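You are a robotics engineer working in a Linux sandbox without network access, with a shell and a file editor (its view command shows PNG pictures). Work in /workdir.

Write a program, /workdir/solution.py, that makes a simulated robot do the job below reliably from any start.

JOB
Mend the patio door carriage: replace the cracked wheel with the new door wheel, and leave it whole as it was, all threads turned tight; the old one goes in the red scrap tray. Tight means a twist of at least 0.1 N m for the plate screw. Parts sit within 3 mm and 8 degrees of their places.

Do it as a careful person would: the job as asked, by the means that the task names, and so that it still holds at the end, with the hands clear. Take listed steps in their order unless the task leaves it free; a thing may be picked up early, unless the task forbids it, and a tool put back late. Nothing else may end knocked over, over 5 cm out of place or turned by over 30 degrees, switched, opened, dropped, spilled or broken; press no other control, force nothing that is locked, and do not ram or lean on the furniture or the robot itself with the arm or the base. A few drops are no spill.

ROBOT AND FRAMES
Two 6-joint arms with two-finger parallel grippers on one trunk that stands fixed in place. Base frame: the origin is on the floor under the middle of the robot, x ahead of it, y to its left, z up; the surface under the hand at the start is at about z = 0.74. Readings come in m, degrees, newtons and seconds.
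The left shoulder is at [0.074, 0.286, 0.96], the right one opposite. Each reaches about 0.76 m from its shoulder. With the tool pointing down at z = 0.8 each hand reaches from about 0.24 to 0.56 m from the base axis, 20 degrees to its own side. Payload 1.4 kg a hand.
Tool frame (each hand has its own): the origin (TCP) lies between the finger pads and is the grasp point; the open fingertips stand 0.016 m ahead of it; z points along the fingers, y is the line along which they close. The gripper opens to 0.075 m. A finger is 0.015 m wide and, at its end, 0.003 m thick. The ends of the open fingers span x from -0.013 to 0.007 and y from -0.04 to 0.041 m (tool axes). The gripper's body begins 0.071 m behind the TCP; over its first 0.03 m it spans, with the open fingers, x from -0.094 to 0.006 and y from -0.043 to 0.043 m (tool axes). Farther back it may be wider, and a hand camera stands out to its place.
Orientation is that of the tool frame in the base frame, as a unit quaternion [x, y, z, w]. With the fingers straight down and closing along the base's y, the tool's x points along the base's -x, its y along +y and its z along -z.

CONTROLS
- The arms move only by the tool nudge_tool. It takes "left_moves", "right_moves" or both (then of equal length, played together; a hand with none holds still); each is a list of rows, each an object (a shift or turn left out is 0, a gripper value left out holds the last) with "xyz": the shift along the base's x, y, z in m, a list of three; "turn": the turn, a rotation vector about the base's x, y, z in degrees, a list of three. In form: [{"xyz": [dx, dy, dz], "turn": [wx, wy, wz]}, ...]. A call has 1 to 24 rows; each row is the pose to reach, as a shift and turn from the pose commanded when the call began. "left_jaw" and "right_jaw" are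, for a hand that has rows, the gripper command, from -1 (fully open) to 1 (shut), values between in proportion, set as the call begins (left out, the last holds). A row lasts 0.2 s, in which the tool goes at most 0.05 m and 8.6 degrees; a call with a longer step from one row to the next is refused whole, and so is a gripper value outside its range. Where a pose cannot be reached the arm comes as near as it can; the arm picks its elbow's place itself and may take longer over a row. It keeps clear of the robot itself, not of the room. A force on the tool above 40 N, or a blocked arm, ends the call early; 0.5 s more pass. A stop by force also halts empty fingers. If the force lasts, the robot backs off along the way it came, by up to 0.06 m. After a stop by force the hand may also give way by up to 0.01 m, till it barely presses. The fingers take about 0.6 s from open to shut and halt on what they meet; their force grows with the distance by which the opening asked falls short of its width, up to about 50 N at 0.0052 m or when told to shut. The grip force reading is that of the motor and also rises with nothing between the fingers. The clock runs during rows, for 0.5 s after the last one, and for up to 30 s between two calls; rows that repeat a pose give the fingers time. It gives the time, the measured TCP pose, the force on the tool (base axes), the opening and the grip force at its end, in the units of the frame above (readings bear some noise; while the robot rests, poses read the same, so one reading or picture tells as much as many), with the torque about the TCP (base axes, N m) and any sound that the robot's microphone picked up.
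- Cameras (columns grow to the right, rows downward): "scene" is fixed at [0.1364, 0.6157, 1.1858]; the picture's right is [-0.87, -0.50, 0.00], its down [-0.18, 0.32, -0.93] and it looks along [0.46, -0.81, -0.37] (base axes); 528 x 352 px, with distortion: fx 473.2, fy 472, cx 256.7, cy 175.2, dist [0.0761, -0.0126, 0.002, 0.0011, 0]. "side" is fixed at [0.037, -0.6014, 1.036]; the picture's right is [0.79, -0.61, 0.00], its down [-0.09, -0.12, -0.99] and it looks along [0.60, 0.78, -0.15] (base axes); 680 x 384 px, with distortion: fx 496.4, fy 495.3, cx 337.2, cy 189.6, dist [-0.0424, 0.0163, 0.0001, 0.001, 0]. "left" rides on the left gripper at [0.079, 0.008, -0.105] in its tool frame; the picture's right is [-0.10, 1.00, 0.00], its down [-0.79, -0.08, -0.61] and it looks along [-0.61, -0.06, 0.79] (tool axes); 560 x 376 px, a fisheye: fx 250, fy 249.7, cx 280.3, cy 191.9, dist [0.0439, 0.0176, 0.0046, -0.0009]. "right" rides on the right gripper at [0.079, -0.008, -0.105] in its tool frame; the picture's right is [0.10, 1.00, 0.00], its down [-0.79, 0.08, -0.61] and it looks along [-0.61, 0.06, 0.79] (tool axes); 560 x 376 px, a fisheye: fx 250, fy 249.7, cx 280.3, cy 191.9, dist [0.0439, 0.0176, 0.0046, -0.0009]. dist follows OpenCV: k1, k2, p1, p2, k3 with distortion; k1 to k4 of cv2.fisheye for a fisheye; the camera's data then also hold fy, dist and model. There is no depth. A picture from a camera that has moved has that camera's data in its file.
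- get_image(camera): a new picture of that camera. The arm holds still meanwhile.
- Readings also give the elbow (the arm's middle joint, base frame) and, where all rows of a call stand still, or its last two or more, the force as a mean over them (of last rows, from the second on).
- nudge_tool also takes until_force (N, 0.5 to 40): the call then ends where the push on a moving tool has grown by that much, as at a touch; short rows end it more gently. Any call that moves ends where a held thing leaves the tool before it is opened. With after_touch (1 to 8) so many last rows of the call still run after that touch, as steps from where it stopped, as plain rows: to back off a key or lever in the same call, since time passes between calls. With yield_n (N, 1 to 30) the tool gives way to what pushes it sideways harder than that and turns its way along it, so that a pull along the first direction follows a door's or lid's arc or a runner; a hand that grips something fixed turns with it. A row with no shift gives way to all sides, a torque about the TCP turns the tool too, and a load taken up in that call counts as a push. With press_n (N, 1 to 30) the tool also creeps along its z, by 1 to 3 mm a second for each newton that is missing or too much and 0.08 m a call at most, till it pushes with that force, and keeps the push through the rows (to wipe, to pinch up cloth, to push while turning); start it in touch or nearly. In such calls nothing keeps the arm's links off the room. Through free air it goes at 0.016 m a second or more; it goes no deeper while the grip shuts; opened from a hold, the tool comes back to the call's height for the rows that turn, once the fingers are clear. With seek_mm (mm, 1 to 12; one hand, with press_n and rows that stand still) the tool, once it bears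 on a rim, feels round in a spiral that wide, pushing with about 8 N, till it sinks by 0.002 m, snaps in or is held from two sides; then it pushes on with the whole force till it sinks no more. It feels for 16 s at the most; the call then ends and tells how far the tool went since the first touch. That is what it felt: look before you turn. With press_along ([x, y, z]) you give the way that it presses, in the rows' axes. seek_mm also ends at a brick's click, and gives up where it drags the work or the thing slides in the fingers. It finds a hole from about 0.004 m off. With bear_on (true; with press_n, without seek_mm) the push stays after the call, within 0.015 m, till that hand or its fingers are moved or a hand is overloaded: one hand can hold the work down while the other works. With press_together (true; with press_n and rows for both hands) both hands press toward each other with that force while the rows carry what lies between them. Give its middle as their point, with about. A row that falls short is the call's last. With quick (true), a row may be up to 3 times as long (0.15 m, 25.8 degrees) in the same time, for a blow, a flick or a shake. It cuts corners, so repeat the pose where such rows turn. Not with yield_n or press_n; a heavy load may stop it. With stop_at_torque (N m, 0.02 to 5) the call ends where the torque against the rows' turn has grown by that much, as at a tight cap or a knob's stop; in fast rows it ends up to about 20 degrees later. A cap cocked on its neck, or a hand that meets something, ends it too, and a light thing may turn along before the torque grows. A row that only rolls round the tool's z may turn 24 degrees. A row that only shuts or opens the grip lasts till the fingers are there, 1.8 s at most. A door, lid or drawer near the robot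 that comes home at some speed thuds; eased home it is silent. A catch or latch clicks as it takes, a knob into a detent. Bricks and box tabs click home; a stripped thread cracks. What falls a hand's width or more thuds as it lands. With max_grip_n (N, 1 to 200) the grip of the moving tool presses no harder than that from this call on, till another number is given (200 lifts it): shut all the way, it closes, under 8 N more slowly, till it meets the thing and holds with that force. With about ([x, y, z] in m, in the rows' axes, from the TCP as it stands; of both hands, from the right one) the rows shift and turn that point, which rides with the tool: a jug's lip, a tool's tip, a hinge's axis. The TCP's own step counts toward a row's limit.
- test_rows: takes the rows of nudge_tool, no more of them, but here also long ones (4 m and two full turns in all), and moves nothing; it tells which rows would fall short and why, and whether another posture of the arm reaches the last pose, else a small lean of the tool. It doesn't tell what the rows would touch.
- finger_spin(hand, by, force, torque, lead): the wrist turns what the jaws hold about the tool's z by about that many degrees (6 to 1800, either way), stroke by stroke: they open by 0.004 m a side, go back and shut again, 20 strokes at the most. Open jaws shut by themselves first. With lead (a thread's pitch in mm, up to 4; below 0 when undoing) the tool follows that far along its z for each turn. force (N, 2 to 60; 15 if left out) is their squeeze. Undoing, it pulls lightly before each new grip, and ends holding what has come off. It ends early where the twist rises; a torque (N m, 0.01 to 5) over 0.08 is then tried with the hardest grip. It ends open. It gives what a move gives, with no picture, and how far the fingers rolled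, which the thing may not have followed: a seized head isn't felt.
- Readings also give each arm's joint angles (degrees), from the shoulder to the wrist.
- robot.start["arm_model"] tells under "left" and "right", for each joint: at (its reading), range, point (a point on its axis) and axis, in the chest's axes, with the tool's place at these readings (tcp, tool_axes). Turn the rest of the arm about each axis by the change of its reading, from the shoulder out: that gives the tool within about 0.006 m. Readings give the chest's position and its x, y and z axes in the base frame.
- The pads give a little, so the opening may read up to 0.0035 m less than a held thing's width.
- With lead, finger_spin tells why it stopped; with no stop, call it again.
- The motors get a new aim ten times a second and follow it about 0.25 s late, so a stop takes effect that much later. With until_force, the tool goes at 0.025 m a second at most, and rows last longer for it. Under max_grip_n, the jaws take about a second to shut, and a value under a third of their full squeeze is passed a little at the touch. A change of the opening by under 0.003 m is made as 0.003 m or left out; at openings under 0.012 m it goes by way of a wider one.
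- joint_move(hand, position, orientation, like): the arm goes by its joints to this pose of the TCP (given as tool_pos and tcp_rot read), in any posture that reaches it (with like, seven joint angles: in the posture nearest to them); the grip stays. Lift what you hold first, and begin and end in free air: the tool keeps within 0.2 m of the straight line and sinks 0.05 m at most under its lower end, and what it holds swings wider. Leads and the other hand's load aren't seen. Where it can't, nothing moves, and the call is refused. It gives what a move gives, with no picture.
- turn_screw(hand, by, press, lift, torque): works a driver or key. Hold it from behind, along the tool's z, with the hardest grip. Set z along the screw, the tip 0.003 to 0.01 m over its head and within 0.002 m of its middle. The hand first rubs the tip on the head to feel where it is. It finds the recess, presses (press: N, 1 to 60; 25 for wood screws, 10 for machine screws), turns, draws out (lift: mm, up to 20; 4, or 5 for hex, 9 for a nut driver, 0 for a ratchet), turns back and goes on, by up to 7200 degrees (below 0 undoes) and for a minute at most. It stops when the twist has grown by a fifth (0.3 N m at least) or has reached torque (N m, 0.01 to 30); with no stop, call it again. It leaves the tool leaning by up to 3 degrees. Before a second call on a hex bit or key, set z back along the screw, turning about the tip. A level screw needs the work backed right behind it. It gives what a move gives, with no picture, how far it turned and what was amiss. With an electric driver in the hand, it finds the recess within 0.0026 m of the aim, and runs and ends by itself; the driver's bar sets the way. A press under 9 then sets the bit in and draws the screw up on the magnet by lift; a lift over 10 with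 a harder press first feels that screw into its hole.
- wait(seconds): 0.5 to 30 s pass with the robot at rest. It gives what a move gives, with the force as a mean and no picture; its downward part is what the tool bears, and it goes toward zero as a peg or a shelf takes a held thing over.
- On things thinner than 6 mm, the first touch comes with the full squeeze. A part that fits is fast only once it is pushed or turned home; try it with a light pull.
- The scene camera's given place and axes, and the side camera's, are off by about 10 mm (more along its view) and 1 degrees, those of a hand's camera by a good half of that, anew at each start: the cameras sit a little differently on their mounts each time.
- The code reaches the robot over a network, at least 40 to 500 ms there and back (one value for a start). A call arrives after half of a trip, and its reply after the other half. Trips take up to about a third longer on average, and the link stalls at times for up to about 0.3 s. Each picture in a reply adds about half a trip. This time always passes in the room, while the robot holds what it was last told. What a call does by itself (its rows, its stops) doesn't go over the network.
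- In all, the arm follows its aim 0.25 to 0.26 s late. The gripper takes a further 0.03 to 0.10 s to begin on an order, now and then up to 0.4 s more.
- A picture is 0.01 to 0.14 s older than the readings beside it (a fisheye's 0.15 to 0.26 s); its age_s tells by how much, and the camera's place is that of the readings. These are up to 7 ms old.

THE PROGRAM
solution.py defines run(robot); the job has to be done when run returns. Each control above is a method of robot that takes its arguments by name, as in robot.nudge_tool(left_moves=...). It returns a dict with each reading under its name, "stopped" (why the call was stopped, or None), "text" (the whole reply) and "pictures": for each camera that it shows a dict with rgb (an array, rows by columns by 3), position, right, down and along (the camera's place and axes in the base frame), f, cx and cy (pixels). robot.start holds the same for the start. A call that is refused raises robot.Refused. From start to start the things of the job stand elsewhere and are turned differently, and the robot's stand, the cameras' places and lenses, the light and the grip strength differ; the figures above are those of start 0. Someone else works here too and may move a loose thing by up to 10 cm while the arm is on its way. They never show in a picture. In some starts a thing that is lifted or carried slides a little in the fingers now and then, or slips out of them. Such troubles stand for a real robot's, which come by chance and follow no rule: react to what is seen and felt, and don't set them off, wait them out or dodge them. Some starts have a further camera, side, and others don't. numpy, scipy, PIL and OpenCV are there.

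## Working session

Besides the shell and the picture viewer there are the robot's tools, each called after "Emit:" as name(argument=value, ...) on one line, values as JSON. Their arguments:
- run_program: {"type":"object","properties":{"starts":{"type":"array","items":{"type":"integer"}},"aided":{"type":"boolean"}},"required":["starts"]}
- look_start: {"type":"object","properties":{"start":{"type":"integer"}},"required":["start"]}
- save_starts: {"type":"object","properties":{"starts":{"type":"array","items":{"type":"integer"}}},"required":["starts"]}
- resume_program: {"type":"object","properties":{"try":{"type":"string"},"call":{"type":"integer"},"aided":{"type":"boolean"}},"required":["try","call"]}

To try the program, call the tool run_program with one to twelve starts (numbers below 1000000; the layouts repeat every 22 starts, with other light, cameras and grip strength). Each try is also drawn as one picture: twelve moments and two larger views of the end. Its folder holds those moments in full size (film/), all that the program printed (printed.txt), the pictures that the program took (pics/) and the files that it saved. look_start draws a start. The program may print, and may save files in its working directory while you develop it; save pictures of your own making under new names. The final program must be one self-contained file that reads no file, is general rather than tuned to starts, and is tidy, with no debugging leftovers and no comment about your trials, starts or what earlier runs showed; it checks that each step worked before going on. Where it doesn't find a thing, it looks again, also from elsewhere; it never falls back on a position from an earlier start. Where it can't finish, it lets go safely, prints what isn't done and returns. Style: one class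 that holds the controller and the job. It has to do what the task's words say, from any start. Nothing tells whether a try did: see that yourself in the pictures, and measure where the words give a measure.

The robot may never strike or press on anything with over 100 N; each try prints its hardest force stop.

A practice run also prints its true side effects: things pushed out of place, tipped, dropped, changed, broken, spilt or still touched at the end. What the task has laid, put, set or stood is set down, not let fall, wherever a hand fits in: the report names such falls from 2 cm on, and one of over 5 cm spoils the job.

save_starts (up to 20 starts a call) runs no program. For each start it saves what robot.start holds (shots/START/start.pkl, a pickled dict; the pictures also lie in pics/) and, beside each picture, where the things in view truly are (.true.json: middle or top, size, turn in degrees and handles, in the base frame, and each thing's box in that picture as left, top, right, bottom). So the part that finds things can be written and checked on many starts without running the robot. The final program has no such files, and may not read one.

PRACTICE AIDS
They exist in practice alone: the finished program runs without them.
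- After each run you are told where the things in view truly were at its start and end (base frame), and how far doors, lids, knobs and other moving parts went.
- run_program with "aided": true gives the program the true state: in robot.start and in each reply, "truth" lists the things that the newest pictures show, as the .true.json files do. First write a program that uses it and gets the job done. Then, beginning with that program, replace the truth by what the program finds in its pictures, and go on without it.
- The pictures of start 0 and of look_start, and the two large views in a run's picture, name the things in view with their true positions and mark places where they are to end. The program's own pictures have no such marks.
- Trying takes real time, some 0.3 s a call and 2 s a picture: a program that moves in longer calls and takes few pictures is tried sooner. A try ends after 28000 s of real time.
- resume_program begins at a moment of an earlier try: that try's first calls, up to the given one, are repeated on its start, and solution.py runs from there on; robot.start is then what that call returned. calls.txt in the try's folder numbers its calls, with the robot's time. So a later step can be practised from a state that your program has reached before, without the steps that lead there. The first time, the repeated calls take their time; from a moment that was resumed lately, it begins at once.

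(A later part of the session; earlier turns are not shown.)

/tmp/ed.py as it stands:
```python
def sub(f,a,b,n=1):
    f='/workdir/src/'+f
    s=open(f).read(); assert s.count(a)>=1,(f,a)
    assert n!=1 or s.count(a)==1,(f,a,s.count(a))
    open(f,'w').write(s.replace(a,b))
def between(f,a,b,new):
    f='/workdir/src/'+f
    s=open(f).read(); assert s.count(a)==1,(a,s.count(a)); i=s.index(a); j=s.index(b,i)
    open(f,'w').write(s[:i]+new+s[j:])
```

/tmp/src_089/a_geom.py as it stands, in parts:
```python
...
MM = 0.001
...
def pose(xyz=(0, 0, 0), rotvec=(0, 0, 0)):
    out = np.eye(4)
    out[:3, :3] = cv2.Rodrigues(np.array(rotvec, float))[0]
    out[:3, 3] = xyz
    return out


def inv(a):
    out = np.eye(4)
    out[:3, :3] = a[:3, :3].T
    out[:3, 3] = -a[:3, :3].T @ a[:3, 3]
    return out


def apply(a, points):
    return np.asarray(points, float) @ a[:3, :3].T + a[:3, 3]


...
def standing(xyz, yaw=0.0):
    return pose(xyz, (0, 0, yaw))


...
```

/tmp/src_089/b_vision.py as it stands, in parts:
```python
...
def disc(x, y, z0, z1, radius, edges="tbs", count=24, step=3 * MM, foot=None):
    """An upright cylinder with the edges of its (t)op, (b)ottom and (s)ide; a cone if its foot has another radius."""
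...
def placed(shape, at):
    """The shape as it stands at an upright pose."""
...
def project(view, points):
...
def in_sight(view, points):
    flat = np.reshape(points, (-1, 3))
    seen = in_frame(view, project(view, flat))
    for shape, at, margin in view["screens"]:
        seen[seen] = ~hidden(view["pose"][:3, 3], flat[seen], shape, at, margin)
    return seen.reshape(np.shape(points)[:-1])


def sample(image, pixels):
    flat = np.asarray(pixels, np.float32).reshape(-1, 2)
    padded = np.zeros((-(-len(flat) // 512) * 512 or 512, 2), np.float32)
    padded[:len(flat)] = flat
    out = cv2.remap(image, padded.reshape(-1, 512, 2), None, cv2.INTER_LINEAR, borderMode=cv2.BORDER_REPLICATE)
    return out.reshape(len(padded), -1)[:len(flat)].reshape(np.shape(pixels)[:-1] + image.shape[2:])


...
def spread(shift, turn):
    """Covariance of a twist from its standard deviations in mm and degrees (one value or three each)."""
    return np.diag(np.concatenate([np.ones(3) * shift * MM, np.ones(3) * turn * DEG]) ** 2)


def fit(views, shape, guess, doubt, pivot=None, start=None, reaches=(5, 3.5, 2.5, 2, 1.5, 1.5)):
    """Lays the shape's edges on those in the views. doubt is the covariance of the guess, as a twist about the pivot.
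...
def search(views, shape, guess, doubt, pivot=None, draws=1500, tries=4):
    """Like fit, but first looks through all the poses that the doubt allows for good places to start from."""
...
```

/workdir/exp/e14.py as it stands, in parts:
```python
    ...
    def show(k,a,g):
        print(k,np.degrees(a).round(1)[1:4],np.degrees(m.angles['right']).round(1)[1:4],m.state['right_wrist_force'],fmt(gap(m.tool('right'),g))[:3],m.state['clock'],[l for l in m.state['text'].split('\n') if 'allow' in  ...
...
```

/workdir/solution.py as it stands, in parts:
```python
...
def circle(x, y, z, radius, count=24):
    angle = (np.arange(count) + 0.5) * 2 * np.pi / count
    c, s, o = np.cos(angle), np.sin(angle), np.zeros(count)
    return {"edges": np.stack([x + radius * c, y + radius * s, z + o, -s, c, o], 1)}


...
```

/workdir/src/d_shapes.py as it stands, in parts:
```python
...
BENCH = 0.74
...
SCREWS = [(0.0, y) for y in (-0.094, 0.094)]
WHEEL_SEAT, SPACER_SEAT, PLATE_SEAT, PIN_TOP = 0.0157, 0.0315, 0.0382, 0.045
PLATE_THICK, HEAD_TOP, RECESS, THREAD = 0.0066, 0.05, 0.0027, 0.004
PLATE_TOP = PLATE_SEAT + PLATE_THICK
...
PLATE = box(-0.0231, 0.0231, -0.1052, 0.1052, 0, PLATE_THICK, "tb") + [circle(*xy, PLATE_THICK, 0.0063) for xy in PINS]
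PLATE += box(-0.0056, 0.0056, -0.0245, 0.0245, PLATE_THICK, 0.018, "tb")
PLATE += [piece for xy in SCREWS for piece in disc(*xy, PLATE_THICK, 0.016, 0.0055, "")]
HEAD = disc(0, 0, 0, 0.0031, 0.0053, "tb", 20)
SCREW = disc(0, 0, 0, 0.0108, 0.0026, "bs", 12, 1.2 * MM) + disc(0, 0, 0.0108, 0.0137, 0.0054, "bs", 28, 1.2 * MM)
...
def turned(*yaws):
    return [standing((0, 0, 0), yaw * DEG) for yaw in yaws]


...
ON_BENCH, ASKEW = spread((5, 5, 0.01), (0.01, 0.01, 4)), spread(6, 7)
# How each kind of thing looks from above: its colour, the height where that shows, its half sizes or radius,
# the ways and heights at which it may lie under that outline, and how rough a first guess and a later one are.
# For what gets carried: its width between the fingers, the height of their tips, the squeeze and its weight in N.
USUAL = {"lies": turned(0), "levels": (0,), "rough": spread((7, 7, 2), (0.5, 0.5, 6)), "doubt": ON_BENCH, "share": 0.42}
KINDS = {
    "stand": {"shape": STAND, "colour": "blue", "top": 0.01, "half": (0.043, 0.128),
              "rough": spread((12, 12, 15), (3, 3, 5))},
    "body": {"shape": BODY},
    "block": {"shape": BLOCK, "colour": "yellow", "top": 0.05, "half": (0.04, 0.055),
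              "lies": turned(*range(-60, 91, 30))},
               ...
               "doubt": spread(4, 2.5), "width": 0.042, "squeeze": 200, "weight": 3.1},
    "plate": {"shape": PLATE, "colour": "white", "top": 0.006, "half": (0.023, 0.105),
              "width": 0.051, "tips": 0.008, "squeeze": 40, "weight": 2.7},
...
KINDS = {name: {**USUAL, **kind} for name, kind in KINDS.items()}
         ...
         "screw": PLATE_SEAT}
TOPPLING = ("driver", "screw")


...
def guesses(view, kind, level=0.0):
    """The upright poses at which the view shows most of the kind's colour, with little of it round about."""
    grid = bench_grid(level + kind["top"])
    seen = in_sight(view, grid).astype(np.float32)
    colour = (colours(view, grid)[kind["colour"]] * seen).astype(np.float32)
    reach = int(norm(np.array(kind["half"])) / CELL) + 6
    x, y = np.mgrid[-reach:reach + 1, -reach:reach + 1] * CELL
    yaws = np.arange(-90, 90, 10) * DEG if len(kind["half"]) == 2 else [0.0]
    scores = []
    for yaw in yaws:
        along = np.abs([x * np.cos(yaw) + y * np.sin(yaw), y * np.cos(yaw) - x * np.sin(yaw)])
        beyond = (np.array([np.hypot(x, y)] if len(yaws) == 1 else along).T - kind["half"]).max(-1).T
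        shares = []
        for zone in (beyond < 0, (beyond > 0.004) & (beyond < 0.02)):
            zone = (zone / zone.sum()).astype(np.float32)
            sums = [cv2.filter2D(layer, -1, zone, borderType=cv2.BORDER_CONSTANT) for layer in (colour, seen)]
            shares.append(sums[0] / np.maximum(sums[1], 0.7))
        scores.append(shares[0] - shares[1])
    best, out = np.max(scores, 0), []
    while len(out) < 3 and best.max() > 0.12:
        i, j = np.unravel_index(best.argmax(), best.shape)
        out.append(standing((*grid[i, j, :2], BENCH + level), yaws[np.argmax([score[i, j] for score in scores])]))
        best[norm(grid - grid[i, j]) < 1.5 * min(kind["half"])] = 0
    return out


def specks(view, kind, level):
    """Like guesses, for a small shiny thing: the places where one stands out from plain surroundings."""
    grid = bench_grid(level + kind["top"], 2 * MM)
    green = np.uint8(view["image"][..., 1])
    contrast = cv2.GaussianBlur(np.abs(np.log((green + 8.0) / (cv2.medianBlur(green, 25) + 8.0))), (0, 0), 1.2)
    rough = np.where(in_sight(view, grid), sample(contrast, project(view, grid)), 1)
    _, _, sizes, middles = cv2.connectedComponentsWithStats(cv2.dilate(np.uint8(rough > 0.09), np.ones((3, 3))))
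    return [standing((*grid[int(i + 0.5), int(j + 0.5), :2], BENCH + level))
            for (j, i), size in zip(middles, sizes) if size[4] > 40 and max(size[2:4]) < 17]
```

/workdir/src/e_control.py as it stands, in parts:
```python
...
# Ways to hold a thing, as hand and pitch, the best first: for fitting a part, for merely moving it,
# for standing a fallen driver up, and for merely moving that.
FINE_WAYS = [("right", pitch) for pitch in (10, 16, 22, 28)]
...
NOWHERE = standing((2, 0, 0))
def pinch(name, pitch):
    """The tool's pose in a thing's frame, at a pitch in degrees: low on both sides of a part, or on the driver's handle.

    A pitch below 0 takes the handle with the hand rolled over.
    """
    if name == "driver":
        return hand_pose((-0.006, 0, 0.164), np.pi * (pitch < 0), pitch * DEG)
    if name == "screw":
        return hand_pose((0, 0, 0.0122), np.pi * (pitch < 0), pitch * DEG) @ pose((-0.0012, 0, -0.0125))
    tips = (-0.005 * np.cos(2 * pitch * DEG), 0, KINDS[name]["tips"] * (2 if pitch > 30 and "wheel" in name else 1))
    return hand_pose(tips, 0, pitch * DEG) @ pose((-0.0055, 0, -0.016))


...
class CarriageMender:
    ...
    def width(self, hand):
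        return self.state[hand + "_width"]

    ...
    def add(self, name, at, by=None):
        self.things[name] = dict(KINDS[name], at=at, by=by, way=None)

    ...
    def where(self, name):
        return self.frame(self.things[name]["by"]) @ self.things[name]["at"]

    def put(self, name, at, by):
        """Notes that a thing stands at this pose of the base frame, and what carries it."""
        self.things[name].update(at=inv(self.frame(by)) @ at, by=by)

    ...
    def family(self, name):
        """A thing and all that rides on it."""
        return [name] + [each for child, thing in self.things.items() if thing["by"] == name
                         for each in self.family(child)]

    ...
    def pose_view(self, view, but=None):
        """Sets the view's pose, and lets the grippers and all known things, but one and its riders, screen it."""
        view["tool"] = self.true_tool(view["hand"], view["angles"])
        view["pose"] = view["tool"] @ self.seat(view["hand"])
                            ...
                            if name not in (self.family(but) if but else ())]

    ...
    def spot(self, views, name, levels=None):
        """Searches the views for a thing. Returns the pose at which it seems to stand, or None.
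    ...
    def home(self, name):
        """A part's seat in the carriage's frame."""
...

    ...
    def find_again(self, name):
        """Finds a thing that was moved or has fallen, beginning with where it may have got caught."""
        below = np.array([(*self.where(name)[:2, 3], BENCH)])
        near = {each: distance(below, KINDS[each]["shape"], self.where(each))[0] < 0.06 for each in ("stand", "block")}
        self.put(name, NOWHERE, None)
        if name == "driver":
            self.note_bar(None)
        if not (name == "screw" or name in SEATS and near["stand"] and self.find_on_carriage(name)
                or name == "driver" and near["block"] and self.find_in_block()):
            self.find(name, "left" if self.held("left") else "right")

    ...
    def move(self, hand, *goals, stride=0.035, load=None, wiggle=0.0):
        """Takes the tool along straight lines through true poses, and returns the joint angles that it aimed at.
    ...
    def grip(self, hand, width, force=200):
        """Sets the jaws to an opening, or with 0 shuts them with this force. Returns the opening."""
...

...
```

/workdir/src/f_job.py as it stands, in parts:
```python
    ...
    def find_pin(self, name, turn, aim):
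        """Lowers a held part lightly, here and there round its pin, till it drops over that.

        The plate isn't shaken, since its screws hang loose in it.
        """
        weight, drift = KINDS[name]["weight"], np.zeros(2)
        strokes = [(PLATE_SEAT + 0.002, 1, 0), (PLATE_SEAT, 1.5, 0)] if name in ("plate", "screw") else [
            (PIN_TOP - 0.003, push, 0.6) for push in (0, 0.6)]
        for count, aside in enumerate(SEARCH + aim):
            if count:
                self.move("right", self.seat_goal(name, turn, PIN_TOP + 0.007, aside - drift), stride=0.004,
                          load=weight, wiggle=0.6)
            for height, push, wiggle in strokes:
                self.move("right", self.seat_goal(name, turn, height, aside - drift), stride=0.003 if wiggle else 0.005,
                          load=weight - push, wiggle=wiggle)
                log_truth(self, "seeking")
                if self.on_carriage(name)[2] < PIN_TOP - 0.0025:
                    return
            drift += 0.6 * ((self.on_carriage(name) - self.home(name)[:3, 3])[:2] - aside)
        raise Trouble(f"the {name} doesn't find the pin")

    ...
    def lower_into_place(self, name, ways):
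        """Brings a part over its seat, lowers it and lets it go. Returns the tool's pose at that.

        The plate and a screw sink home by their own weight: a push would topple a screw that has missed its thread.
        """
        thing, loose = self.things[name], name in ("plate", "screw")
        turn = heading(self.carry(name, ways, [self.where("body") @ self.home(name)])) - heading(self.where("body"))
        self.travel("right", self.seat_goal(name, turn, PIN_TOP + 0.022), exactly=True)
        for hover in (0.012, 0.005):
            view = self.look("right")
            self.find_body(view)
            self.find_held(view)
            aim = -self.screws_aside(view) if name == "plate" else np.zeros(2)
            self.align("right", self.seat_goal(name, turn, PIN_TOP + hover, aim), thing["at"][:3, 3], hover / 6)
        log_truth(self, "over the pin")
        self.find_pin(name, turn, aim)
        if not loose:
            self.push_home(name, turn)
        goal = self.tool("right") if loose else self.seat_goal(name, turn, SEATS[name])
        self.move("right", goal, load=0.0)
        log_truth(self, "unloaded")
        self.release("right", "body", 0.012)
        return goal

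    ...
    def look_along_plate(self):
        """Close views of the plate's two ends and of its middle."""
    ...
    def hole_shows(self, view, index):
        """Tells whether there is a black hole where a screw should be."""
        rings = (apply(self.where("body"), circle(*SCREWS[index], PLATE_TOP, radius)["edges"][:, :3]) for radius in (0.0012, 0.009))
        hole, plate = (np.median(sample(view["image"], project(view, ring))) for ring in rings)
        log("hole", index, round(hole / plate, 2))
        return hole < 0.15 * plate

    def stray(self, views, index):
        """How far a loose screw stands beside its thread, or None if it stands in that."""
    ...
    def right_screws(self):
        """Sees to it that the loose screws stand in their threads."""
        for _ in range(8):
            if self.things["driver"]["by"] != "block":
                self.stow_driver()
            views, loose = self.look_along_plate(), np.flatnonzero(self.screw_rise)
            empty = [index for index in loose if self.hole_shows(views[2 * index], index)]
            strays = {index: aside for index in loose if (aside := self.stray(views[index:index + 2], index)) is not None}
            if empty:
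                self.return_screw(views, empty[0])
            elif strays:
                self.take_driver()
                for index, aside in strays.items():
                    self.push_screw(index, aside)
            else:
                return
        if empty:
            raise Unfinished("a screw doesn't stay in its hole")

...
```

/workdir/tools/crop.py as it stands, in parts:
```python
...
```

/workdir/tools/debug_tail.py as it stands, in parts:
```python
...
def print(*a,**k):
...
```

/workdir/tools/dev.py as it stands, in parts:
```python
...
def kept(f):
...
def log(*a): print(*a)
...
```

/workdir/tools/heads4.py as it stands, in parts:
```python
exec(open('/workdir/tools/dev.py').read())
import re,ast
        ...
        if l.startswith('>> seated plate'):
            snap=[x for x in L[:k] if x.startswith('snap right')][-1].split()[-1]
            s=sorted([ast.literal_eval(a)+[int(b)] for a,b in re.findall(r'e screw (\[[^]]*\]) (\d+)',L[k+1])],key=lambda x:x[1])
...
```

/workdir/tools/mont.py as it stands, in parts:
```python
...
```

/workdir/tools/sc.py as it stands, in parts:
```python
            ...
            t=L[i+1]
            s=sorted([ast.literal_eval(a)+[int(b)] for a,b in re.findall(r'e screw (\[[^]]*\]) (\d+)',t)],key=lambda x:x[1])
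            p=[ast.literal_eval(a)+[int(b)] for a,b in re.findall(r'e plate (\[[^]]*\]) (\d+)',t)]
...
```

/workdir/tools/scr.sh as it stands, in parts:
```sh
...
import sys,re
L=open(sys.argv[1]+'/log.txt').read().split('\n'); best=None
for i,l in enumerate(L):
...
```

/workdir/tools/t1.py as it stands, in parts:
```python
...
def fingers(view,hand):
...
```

```bash
cd /workdir && cat > /tmp/a.py <<'E'
exec(open('/workdir/tools/dev.py').read())
import ast
BAREP=[p for p in PLATE[:-2]]
print(len(PLATE),[list(p) for p in PLATE[-3:]])
K=KINDS['screw']
def one(d,snaps,idx,l,truth,old):
    V=[kept(f'{d}/{s}.pkl') for s in snaps]; m=V[-1][1]; V=[v for v,_ in V]
    if old: V=[V[2],V[0],V[1]]
    m.things['plate']['shape']=BAREP; m.put('screw',NOWHERE,None)
    for v in V: m.pose_view(v,'screw')
    near=V[idx:idx+2]; B=m.where('body')
    up=fit(near,SCREW,B@pose((*SCREWS[idx],PLATE_SEAT)),spread(0.7,0.01),reaches=(2,1.5,1.5))
    g=B@pose((*SCREWS[idx],PLATE_TOP))
    b=max((search(near,SCREW,g@l_,spread((5,5,0.3),(1,1,12)),g[:3,3],500,2) for l_ in K['lies']),key=lambda r:r['share'])
    print(d[5:],l[9:40],truth,'up %.2f lying %.2f'%(up['share'],b['share']),np.round(apply(inv(B)@b['at'],(0,0,0.008))/MM).astype(int))
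from multiprocessing import Pool
jobs=[]
for d in ['runs/092_start110']+sorted(glob.glob('runs/08[5-9]_*')):
    L=open(d+'/log.txt').read().split('\n'); snaps=[]; seen=set()
    for i,l in enumerate(L):
        if l.startswith('snap right'): snaps.append(l.split()[2])
        if l.startswith('>> stray?'):
            idx=int(l.split()[2])
            T=[ast.literal_eval(a)+[int(b)] for a,b in re.findall(r'e screw (\[[^]]*\]) (\d+)',L[i+1])]
            T=[t for t in T if abs(t[1]-(idx*2-1)*94)<20 and t[2]>40]
            key=(idx,str(T))
            if key in seen: continue
            seen.add(key); jobs.append((d,snaps[-3:],idx,l,T,d<'runs/09'))
print(len(jobs),os.cpu_count())
for j in jobs: one(*j)
E
time timeout 500 python3 /tmp/a.py | sed 's/, /,/g'
```

```text
22 [['edges'],['planes','corners'],['planes','corners']]
50 2
092_start110  0 0.55 0.57 [-0.3  0.6]   [[0,-94,46,0]] up 0.59 lying 0.44 [  0 -99  49]
092_start110  1 0.71 0.73 [-0.1  0.4]   [[0,94,46,0]] up 0.55 lying 0.54 [ 1 96 49]
092_start110  1 0.2 0.28 [-1.9 -2.4]   [] up 0.22 lying 0.38 [ 1 99 49]
092_start110  0 0.59 0.61 [-0.3  0.5]  stops [] up 0.53 lying 0.45 [  3 -93  49]
092_start110  1 0.29 0.47 [-3.9 -3.3]  stops [[2,92,49,77]] up 0.38 lying 0.58 [ 0 92 49]
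092_start110  0 0.25 0.42 [7.3 3.8]  stops s [[5,-92,48,62]] up 0.28 lying 0.44 [  5 -92  49]
092_start110  1 0.43 0.42 [-2.8 -2.4]  stops [[5,93,49,82]] up 0.48 lying 0.66 [ 4 93 49]
092_start110  0 0.37 0.45 [2.9 2.1]  stops s [[1,-94,46,26]] up 0.38 lying 0.53 [  1 -92  49]
092_start110  0 0.3 0.45 [2.6 3.5]  stops so [[1,-93,46,27]] up 0.30 lying 0.49 [  3 -91  49]
092_start110  1 0.44 0.52 [-3.3 -2.2]  stops [[3,95,49,79]] up 0.55 lying 0.56 [ 2 95 49]
092_start110  1 0.23 0.28 [-1.8 -2.2]  stops [[17,80,50,76]] up 0.27 lying 0.34 [ 0 99 49]
085_start64  0 0.5 0.47 [-1.2 -0.1]   [[0,-94,46,0]] up 0.41 lying 0.40 [  3 -95  49]
085_start64  1 0.14 0.51 [-3.1  3.9]   [[-5,96,47,4]] up 0.21 lying 0.41 [-2 97 49]
085_start64  1 0.51 0.49 [-0.5 -0.4]   [[0,94,46,0]] up 0.45 lying 0.52 [ 1 96 49]
086_start64  0 0.5 0.47 [-1.3 -0.4]   [[0,-94,46,0]] up 0.34 lying 0.33 [  1 -94  49]
086_start64  1 0.29 0.52 [6.6 4. ]   [[10,98,47,1]] up 0.35 lying 0.51 [ 4 96 49]
086_start64  1 0.2 0.36 [7.1 8.9]   [[2,97,49,1]] up 0.32 lying 0.48 [ 1 96 49]
086_start64  1 0.48 0.45 [-1.2 -0.6]   [[0,94,46,0]] up 0.37 lying 0.49 [ 0 95 49]
087_start64  0 0.28 0.45 [4.8 3.6]   [[5,-91,47,0]] up 0.22 lying 0.36 [  7 -95  49]
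087_start64  1 0.43 0.44 [-1.4 -1.4]   [[0,94,46,0]] up 0.37 lying 0.49 [ 0 95 49]
087_start64  0 0.22 0.45 [1.6 2.7]   [[1,-92,47,5]] up 0.25 lying 0.38 [  0 -91  49]
087_start64  0 0.5 0.5 [-0.4 -0.1]   [[0,-94,46,0]] up 0.36 lying 0.36 [  1 -92  49]
088_start64  0 0.49 0.53 [-1.3 -0. ]   [[0,-94,46,0]] up 0.37 lying 0.33 [ -2 -96  49]
088_start64  1 0.22 0.58 [4.5 3.4]   [[5,98,47,0]] up 0.32 lying 0.46 [-1 95 49]
088_start64  1 0.48 0.52 [-1.9 -0.8]   [[0,94,46,0]] up 0.38 lying 0.41 [-1 95 49]
089_start110  0 0.72 0.72 [-0.1  0.4]   [[0,-94,46,0]] up 0.50 lying 0.48 [  1 -93  49]
089_start110  1 0.74 0.74 [-0.2  0.4]   [[0,94,46,0]] up 0.52 lying 0.57 [ 2 97 49]
089_start111  0 0.38 0.42 [-0.4  0.1]   [[0,-94,46,0]] up 0.31 lying 0.40 [   0 -100   49]
089_start111  1 0.47 0.49 [ 0.1 -0.1]   [[0,94,46,0]] up 0.43 lying 0.38 [ 0 98 49]
089_start112  0 0.59 0.61 [-0.1  0.2]   [[0,-94,46,0]] up 0.45 lying 0.40 [  4 -93  49]
089_start112  1 0.59 0.59 [-0.7 -0.1]   [[0,94,46,0]] up 0.41 lying 0.49 [ 2 97 49]
089_start113  0 0.59 0.58 [-0.5  0.5]   [[0,-94,46,0]] up 0.40 lying 0.36 [  5 -97  49]
089_start113  1 0.18 0.28 [-1.8 -2.5]   [] up 0.22 lying 0.26 [ 0 99 49]
089_start114  0 0.57 0.57 [-0.5  0. ]   [[0,-94,46,0]] up 0.49 lying 0.36 [  0 -96  49]
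089_start114  1 0.6 0.6 [-0.2 -0.4]   [[0,94,46,0]] up 0.42 lying 0.48 [ 2 97 49]
089_start115  0 0.65 0.68 [-0.1  0.3]   [[0,-94,46,0]] up 0.49 lying 0.40 [  4 -97  49]
089_start115  1 0.69 0.72 [-0.3  0.2]   [[0,94,46,0]] up 0.43 lying 0.52 [ 1 96 49]
089_start116  0 0.61 0.59 [ 0. -0.]   [[0,-94,46,0]] up 0.41 lying 0.44 [  1 -93  49]
089_start116  1 0.71 0.71 [-0.1  0.3]   [[0,94,46,0]] up 0.49 lying 0.53 [ 1 97 49]
089_start117  0 0.55 0.56 [-0.4 -0.4]   [[0,-94,46,0]] up 0.46 lying 0.40 [  1 -97  49]
089_start117  1 0.16 0.37 [4.8 4.7]   [[2,96,48,42]] up 0.30 lying 0.40 [ 2 97 49]
089_start117  1 0.58 0.61 [ 0.2 -0.4]   [[0,94,46,0]] up 0.46 lying 0.49 [ 3 95 49]
089_start118  0 0.56 0.56 [0.1 0.4]   [[0,-94,46,0]] up 0.43 lying 0.51 [  0 -94  49]
089_start118  1 0.57 0.59 [ 0.  -0.3]   [[0,94,46,0]] up 0.47 lying 0.45 [ 3 97 49]
089_start119  0 0.62 0.63 [-0.2 -0.3]   [[0,-94,46,0]] up 0.53 lying 0.39 [  4 -98  49]
089_start119  1 0.62 0.63 [-0.1  0.1]   [[0,94,46,0]] up 0.55 lying 0.49 [ 0 95 49]
089_start120  0 0.54 0.53 [-0.6 -0.6]   [[0,-94,46,0]] up 0.39 lying 0.41 [ -2 -97  49]
089_start120  1 0.3 0.5 [-2.5 -1.6]   [[-5,91,47,0]] up 0.34 lying 0.40 [ 0 94 49]
089_start120  1 0.44 0.6 [-2.5 -2.2]   [[-3,92,47,0]] up 0.46 lying 0.46 [-1 94 49]
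089_start120  1 0.68 0.67 [-0.6 -0.5]   [[0,94,46,0]] up 0.49 lying 0.46 [ 2 97 49]
real	1m4.936s
user	1m4.331s
sys	0m0.666s
```

```bash
cd /workdir && cat > /tmp/p.py <<'E'
exec(open('/workdir/tools/ed.py').read())
sub('d_shapes.py','''PLATE += [piece for xy in SCREWS for piece in disc(*xy, PLATE_THICK, 0.016, 0.0055, "")]
''','''RAISED_HEADS = [disc(*xy, PLATE_THICK, 0.016, 0.0055, "")[0] for xy in SCREWS]
''')
sub('d_shapes.py','''"plate": {"shape": PLATE, ''','''"plate": {"shape": PLATE + RAISED_HEADS, ''')
between('d_shapes.py','''    rough = np.where(in_sight(view, grid)''','''if size[4] > 40''','''    seen = in_sight(view, grid)
    rough = np.uint8(~seen | (sample(contrast, project(view, grid)) > 0.09))
    _, _, sizes, middles = cv2.connectedComponentsWithStats(cv2.dilate(rough, np.ones((3, 3))))
    cells = [(int(i + 0.5), int(j + 0.5)) for (j, i), size in zip(middles, sizes) ''')
sub('d_shapes.py','''max(size[2:4]) < 17]
''','''max(size[2:4]) < 17]
    return [standing((*grid[cell][:2], BENCH + level)) for cell in cells if seen[cell]]
''')
sub('f_job.py','''            if empty:
                self.return_screw''','''            self.things["plate"]["shape"] = PLATE + [head for index, head in enumerate(RAISED_HEADS) if index not in empty]
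            if empty:
                self.return_screw''')
E
python3 /tmp/p.py; tail -16 src/d_shapes.py; cat > /tmp/a.py <<'E'
exec(open('/workdir/tools/dev.py').read())
import ast
def log(*a): pass
d='runs/092_start110'; L=open(d+'/log.txt').read().split('\n'); snaps=[]; seen=set(); holes={}
for i,l in enumerate(L):
    if l.startswith('snap right'): snaps.append(l.split()[2])
    if l.startswith('hole'): holes[int(l.split()[1])]=float(l.split()[2])
    if l.startswith('>> stray? 1'):
        T=[ast.literal_eval(a)+[int(b)] for a,b in re.findall(r'e screw (\[[^]]*\]) (\d+)',L[i+1])]
        empty=[k for k in holes if holes[k]<0.15]
        if not empty: continue
        V=[kept(f'{d}/{s}.pkl') for s in snaps[-3:]]; m=V[-1][1]; V=[v for v,_ in V]
        m.things['plate']['shape']=PLATE+[h for k,h in enumerate(RAISED_HEADS) if k not in empty]; m.put('screw',NOWHERE,None)
        t=time.time(); s=m.spot(V,'screw',(PLATE_TOP,))
        print(T,empty,None if s is None else np.round(apply(inv(m.where('body'))@s,(0,0,0.008))/MM),round(time.time()-t))
E
time timeout 500 python3 /tmp/a.py | sed 's/, /,/g'
```

```text
        i, j = np.unravel_index(best.argmax(), best.shape)
        out.append(standing((*grid[i, j, :2], BENCH + level), yaws[np.argmax([score[i, j] for score in scores])]))
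        best[norm(grid - grid[i, j]) < 1.5 * min(kind["half"])] = 0
    return out


def specks(view, kind, level):
    """Like guesses, for a small shiny thing: the places where one stands out from plain surroundings."""
    grid = bench_grid(level + kind["top"], 2 * MM)
    green = np.uint8(view["image"][..., 1])
    contrast = cv2.GaussianBlur(np.abs(np.log((green + 8.0) / (cv2.medianBlur(green, 25) + 8.0))), (0, 0), 1.2)
    seen = in_sight(view, grid)
    rough = np.uint8(~seen | (sample(contrast, project(view, grid)) > 0.09))
    _, _, sizes, middles = cv2.connectedComponentsWithStats(cv2.dilate(rough, np.ones((3, 3))))
    cells = [(int(i + 0.5), int(j + 0.5)) for (j, i), size in zip(middles, sizes) if size[4] > 40 and max(size[2:4]) < 17]
    return [standing((*grid[cell][:2], BENCH + level)) for cell in cells if seen[cell]]
[[-114,107,8,180],[0,-94,46,0]] [1] None 9
[[-114,107,8,180],[0,-94,46,0]] [1] None 9
[[-114,107,8,180],[0,-94,46,0]] [1] None 12
[[-114,107,8,180],[0,-94,46,0]] [1] None 9
[] [1] None 7
[] [1] None 10
[] [1] None 7
[] [1] None 7
[] [1] None 13
[] [0] None 5
[[-171,-268,4,76],[2,92,49,77]] [0] None 15
[[-1,-69,50,76],[2,92,49,77]] [0] [  2. -69.  49.] 16
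[[1,-93,46,27],[-18,-171,4,76]] [1] None 6
[[3,95,49,79],[-18,-171,4,76]] [0] None 14
[[17,80,50,76],[0,-94,46,0]] [1] None 2
real	2m21.104s
user	2m46.726s
sys	0m1.723s
```

```bash
cd /workdir && cat > /tmp/p.py <<'E'
exec(open('/workdir/tools/ed.py').read())
sub('d_shapes.py','''# the ways and heights at which it may lie under that outline, and how rough a first guess and a later one are.
''','''# the ways and heights at which it may lie under that outline, how rough a first guess and a later one are,
# and the share of its edges that has to show.
''')
sub('d_shapes.py','''USUAL = {"lies": turned(0), "levels": (0,), "rough": spread((7, 7, 2), (0.5, 0.5, 6)), "doubt": ON_BENCH, "share": 0.42}''',
'''USUAL = {"lies": turned(0), "levels": (0,), "rough": spread((7, 7, 2), (0.5, 0.5, 6)), "doubt": ON_BENCH,
         "share": 0.42}''')
sub('d_shapes.py','''    cells = [(int(i + 0.5), int(j + 0.5)) for (j, i), size in zip(middles, sizes) if size[4] > 40 and max(size[2:4]) < 17]
''','''    small = (sizes[:, cv2.CC_STAT_AREA] > 40) & (sizes[:, [cv2.CC_STAT_WIDTH, cv2.CC_STAT_HEIGHT]].max(1) < 17)
    cells = [(int(i + 0.5), int(j + 0.5)) for j, i in middles[small]]
''')
sub('e_control.py','''# for standing a fallen driver up, and for merely moving that.''','''# for standing a fallen driver or screw up, and for merely moving those.''')
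sub('e_control.py','''low on both sides of a part, or on the driver's handle.

    A pitch below 0 takes the handle with the hand rolled over.''','''low on both sides of a part, or on a handle or head.

    A pitch below 0 takes a driver or screw with the hand rolled over.''')
sub('f_job.py','''        """Lowers a held part lightly, here and there round its pin, till it drops over that.

        The plate isn't shaken, since its screws hang loose in it.''','''        """Lowers a held part lightly, here and there round its pin or hole, till it finds that.

        Loose screws aren't shaken, be they in the plate or in the fingers.''')
sub('f_job.py','''strokes = [(PLATE_SEAT + 0.002, 1, 0), (PLATE_SEAT, 1.5, 0)] if name in ("plate", "screw") else [''','''strokes = [(PLATE_SEAT + 0.002, 1, 0), (PLATE_SEAT, 1.5, 0)] if name in LOOSE else [''')
sub('f_job.py','''thing, loose = self.things[name], name in ("plate", "screw")''','''thing, loose = self.things[name], name in LOOSE''')
sub('f_job.py','''f"the {name} doesn't find the pin"''','''f"the {name} doesn't find its way down"''')
sub('d_shapes.py','''TOPPLING = ("driver", "screw")
''','''# What lies on its side once it has fallen, and what is, or carries, a loose screw.
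TOPPLING, LOOSE = ("driver", "screw"), ("plate", "screw")
''')
sub('f_job.py','''        rings = (apply(self.where("body"), circle(*SCREWS[index], PLATE_TOP, radius)["edges"][:, :3]) for radius in (0.0012, 0.009))
        hole, plate = (np.median(sample(view["image"], project(view, ring))) for ring in rings)
''','''        rings = [circle(*SCREWS[index], PLATE_TOP, radius)["edges"][:, :3] for radius in (0.0012, 0.009)]
        hole, plate = (np.median(ring) for ring in sample(view["image"], project(view, apply(self.where("body"), rings))))
''')
between('f_job.py','''            views, loose = self.look_along_plate()''','''            if empty:
                self.return''','''            views, loose = self.look_along_plate(), np.flatnonzero(self.screw_rise)
            empty = [index for index in loose if self.hole_shows(views[2 * index], index)]
            asides = {index: self.stray(views[index:index + 2], index) for index in loose}
            strays = {index: aside for index, aside in asides.items() if aside is not None}
            self.things["plate"]["shape"] = PLATE + [RAISED_HEADS[index] for index in (0, 1) if index not in empty]
''')
sub('e_control.py','''        """Finds a thing that was moved or has fallen, beginning with where it may have got caught."""''',
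'''        """Finds a thing that was moved or has fallen, beginning with where it may have got caught.

        A screw is sought only once its hole is seen to be empty.
        """''')
E
python3 /tmp/p.py; python3 tools/final.py; awk 'length>122{print FILENAME":"NR": "length}' solution.py; python3 -m pyflakes solution.py 2>&1 | head; sed -n '/def look_along_plate/,/def push_screw/p;/def right_screws/,/def turn_screws/p' solution.py; grep -n "PLATE_SEAT + PLATE_THICK\|PLATE\b" solution.py | cut -c1-140
```

```text
1863 lines; longest 126 ; log left: []
solution.py:160: 124
solution.py:791: 125
solution.py:1088: 123
solution.py:1144: 124
solution.py:1281: 124
solution.py:1379: 126
solution.py:1484: 123
solution.py:1604: 126
python3.13: No module named pyflakes
    def look_along_plate(self):
        """Close views of the plate's two ends and of its middle."""
        self.make_way("right")
        views = []
        for y in (-0.08, 0, 0.08):
            goal = self.where("body") @ hand_pose((-0.01, y, 0.088), 15 * DEG, 15 * DEG)
            self.travel("right", self.within_reach("right", goal))
            views.append(self.look("right"))
            self.pose_view(views[-1], "plate")
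        return views

    def hole_shows(self, view, index):
        """Tells whether there is a black hole where a screw should be."""
        rings = [circle(*SCREWS[index], PLATE_TOP, radius)["edges"][:, :3] for radius in (0.0012, 0.009)]
        hole, plate = (np.median(ring) for ring in sample(view["image"], project(view, apply(self.where("body"), rings))))
        return hole < 0.15 * plate

    def stray(self, views, index):
        """How far a loose screw stands beside its thread, or None if it stands in that."""
        home = self.where("body") @ pose((*SCREWS[index], PLATE_TOP + THREAD))
        there = fit(views, HEAD, home, spread(0.5, 0.01), reaches=(1.5, 1.5))
        found = search(views, HEAD, raised(home, 0.001), spread((4, 4, 0.7), 0.01))
        aside = (inv(home) @ found["at"])[:2, 3]
        return aside if norm(aside) > 2.7 * MM and found["share"] > there["share"] + 0.12 else None

    def return_screw(self, views, index):
        """Finds a screw that has jumped out, on the plate or else on the bench, and drops it back into its hole."""
        if not self.things["screw"]["way"]:
            seems = self.spot(views, "screw", (PLATE_TOP,))
            if seems is not None and distance(seems[None, :3, 3], PLATE, self.where("plate"))[0] < 0.008:
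                self.put("screw", seems, None)
            else:
                self.find("screw", views=views)
        self.hole = SCREWS[index]
        goal = self.lower_into_place("screw", SCREW_WAYS)
        self.put("screw", NOWHERE, None)
        self.move("right", raised(goal, 0.03), stride=0.008)

    def push_screw(self, index, aside):
    def right_screws(self):
        """Sees to it that the loose screws stand in their threads."""
        for _ in range(8):
            if self.things["driver"]["by"] != "block":
                self.stow_driver()
            views, loose = self.look_along_plate(), np.flatnonzero(self.screw_rise)
            empty = [index for index in loose if self.hole_shows(views[2 * index], index)]
            asides = {index: self.stray(views[index:index + 2], index) for index in loose}
            strays = {index: aside for index, aside in asides.items() if aside is not None}
            self.things["plate"]["shape"] = PLATE + [RAISED_HEADS[index] for index in (0, 1) if index not in empty]
            if empty:
                self.return_screw(views, empty[0])
            elif strays:
                self.take_driver()
                for index, aside in strays.items():
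                    self.push_screw(index, aside)
            else:
                return
        if empty:
            raise Unfinished("a screw doesn't stay in its hole")

    def turn_screws(self, way):
433:PLATE_TOP = PLATE_SEAT + PLATE_THICK
444:PLATE = box(-0.0231, 0.0231, -0.1052, 0.1052, 0, PLATE_THICK, "tb") + [circle(*xy, PLATE_THICK, 0.0063) for xy in PINS]
445:PLATE += box(-0.0056, 0.0056, -0.0245, 0.0245, PLATE_THICK, 0.018, "tb")
504:    "plate": {"shape": PLATE + RAISED_HEADS, "colour": "white", "top": 0.006, "half": (0.023, 0.105),
1732:            if seems is not None and distance(seems[None, :3, 3], PLATE, self.where("plate"))[0] < 0.008:
1761:            self.things["plate"]["shape"] = PLATE + [RAISED_HEADS[index] for index in (0, 1) if index not in empty]
```

```bash
cd /workdir && for n in 160 791 1088 1144 1281 1379 1484 1604; do sed -n ${n}p solution.py; done; awk 'length>120' solution.py | wc -l
```

```text
            rows.append(np.stack([x + radius * c, y + radius * s, z, outward * c, outward * s, upward], 1)[abs(cosine) < 1])
        return [piece for each in self.family(name) for piece in placed(self.things[each]["shape"], back @ self.where(each))]
        """Settles the tool till a point of it is, seen from above, where the goal has it. Tells whether it had to move."""
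            least = min(self.clearance(hand, moved(a, gap(b, a) * part), self.width(hand)) for a, b in zip(route, route[1:])
        places = (self.reach_for(way[0], name, at, pinch(name, way[1]), margin) for margin, at in product(MARGINS, targets))
        return self.where("body") @ standing((*(self.home(name)[:2, 3] + aside), height), turn) @ inv(self.things[name]["at"])
        """Looks at the driver in its block, from this far behind and above the grip. The bar's red end marks its front."""
        ends = apply(self.where("driver"), [[(side * x, 0.004, 0.1025) for x in (0.0235, 0.025, 0.0265)] for side in (-1, 1)])
22
```

```bash
cd /workdir && cat > /tmp/p.py <<'E'
exec(open('/workdir/tools/ed.py').read())
sub('f_job.py','''        rings = [circle(*SCREWS[index], PLATE_TOP, radius)["edges"][:, :3] for radius in (0.0012, 0.009)]
        hole, plate = (np.median(ring) for ring in sample(view["image"], project(view, apply(self.where("body"), rings))))
''','''        rings = [apply(self.where("body"), circle(*SCREWS[index], PLATE_TOP, radius)["edges"][:, :3])
                 for radius in (0.0012, 0.009)]
        hole, plate = (np.median(sample(view["image"], project(view, ring))) for ring in rings)
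''')
sub('f_job.py','return hole < 0.15 * plate','return hole < 0.15 * plate and in_sight(view, rings[0]).all()')
sub('b_vision.py','''            rows.append(np.stack([x + radius * c, y + radius * s, z, outward * c, outward * s, upward], 1)[abs(cosine) < 1])''',
'''            rim = np.stack([x + radius * c, y + radius * s, z, outward * c, outward * s, upward], 1)
            rows.append(rim[abs(cosine) < 1])''')
sub('e_control.py','''self.family(name) for piece in placed(''','''self.family(name)
                for piece in placed(''')
sub('e_control.py','''till a point of it is, seen from above, where the goal has it. Tells whether it had to move.''','''till a point of it is over where the goal has it. Tells whether it had to move.''')
sub('e_control.py','''self.width(hand)) for a, b in zip(route, route[1:])
                        for part''','''self.width(hand))
                        for a, b in zip(route, route[1:])
                        for part''')
sub('f_job.py','''pinch(name, way[1]), margin) for margin, at in''','''pinch(name, way[1]), margin)
                  for margin, at in''')
sub('f_job.py','''        return self.where("body") @ standing((*(self.home(name)[:2, 3] + aside), height), turn) @ inv(self.things[name]["at"])''',
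'''        at = standing((*(self.home(name)[:2, 3] + aside), height), turn)
        return self.where("body") @ at @ inv(self.things[name]["at"])''')
sub('f_job.py','''from this far behind and above the grip. The bar's red end marks its front.''','''from this far behind and above the grip. The bar shows its front.''')
sub('f_job.py','''        ends = apply(self.where("driver"), [[(side * x, 0.004, 0.1025) for x in (0.0235, 0.025, 0.0265)] for side in (-1, 1)])''',
'''        ends = apply(self.where("driver"),
                     [[(side * x, 0.004, 0.1025) for x in (0.0235, 0.025, 0.0265)] for side in (-1, 1)])''')
E
python3 /tmp/p.py; python3 tools/final.py; awk 'length>120{print NR": "$0}' solution.py
```

```text
1870 lines; longest 122 ; log left: []
921:         return np.mean([(inv(hole) @ found["at"])[:2, 3] * (found["share"] > 0.5) for hole, found in zip(holes, fits)], 0)
934:             places = [guess for level in levels for guess in (guesses if "colour" in kind else specks)(view, kind, level)]
938:                 merit = found["share"] * np.sqrt(found["count"] / max(1, whole)) * found["count"] / (found["count"] + 15)
968:             self.travel("right", self.within_reach("right", self.where("stand") @ hand_pose(xyz, yaw * DEG, pitch * DEG)))
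1039:         """Sends poses, one a row, and leaves out those just out of reach. Returns why the arm stopped early, or None."""
1145:             route = self.crossing(hand, *(self.within_reach(hand, raised(end, top - end[2, 3])) for end in (here, goal)))
1153:         route = [end for end, after in zip(route, route[1:]) if min(norm(gap(end, each)) for each in (here, after)) > MM]
1247:                 cells = np.round((covered - grid[0, 0])[:, :2] / 0.01).astype(int).clip(0, np.array(self.bare.shape) - 1)
1443:         """Slips a part over its pin, or the plate over both with its screws over their threads, and sees that it sits."""
1460:         """The driver's pose with its tip at this height over a screw, or beside it, turned the way the arm reaches it."""
1471:         rooms = {pitch: self.room("right", *(at @ pinch("driver", pitch) for at in places)) for pitch in range(28, 57, 2)}
1497:         turns, ends = turned(0, 90, 180, -90), [[(side * x, 0, 0.101) for x in (0.017, 0.02, 0.024)] for side in (-1, 1)]
1661:         self.steer("body", inv(self.where("body")) @ self.over_screw(index, HEAD_TOP - RECESS + height, aside), 1.0 * MM)
```

```bash
cd /workdir && wc -l solution.py && python3 -c "import ast;ast.parse(open('solution.py').read());print('ok')" && cp solution.py final_v2.py && ls
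```

```text
1869 solution.py
ok
__pycache__
exp
final_v1.py
final_v2.py
pics
runs
shots
solution.py
src
start0
tmp.png
tools
view
```

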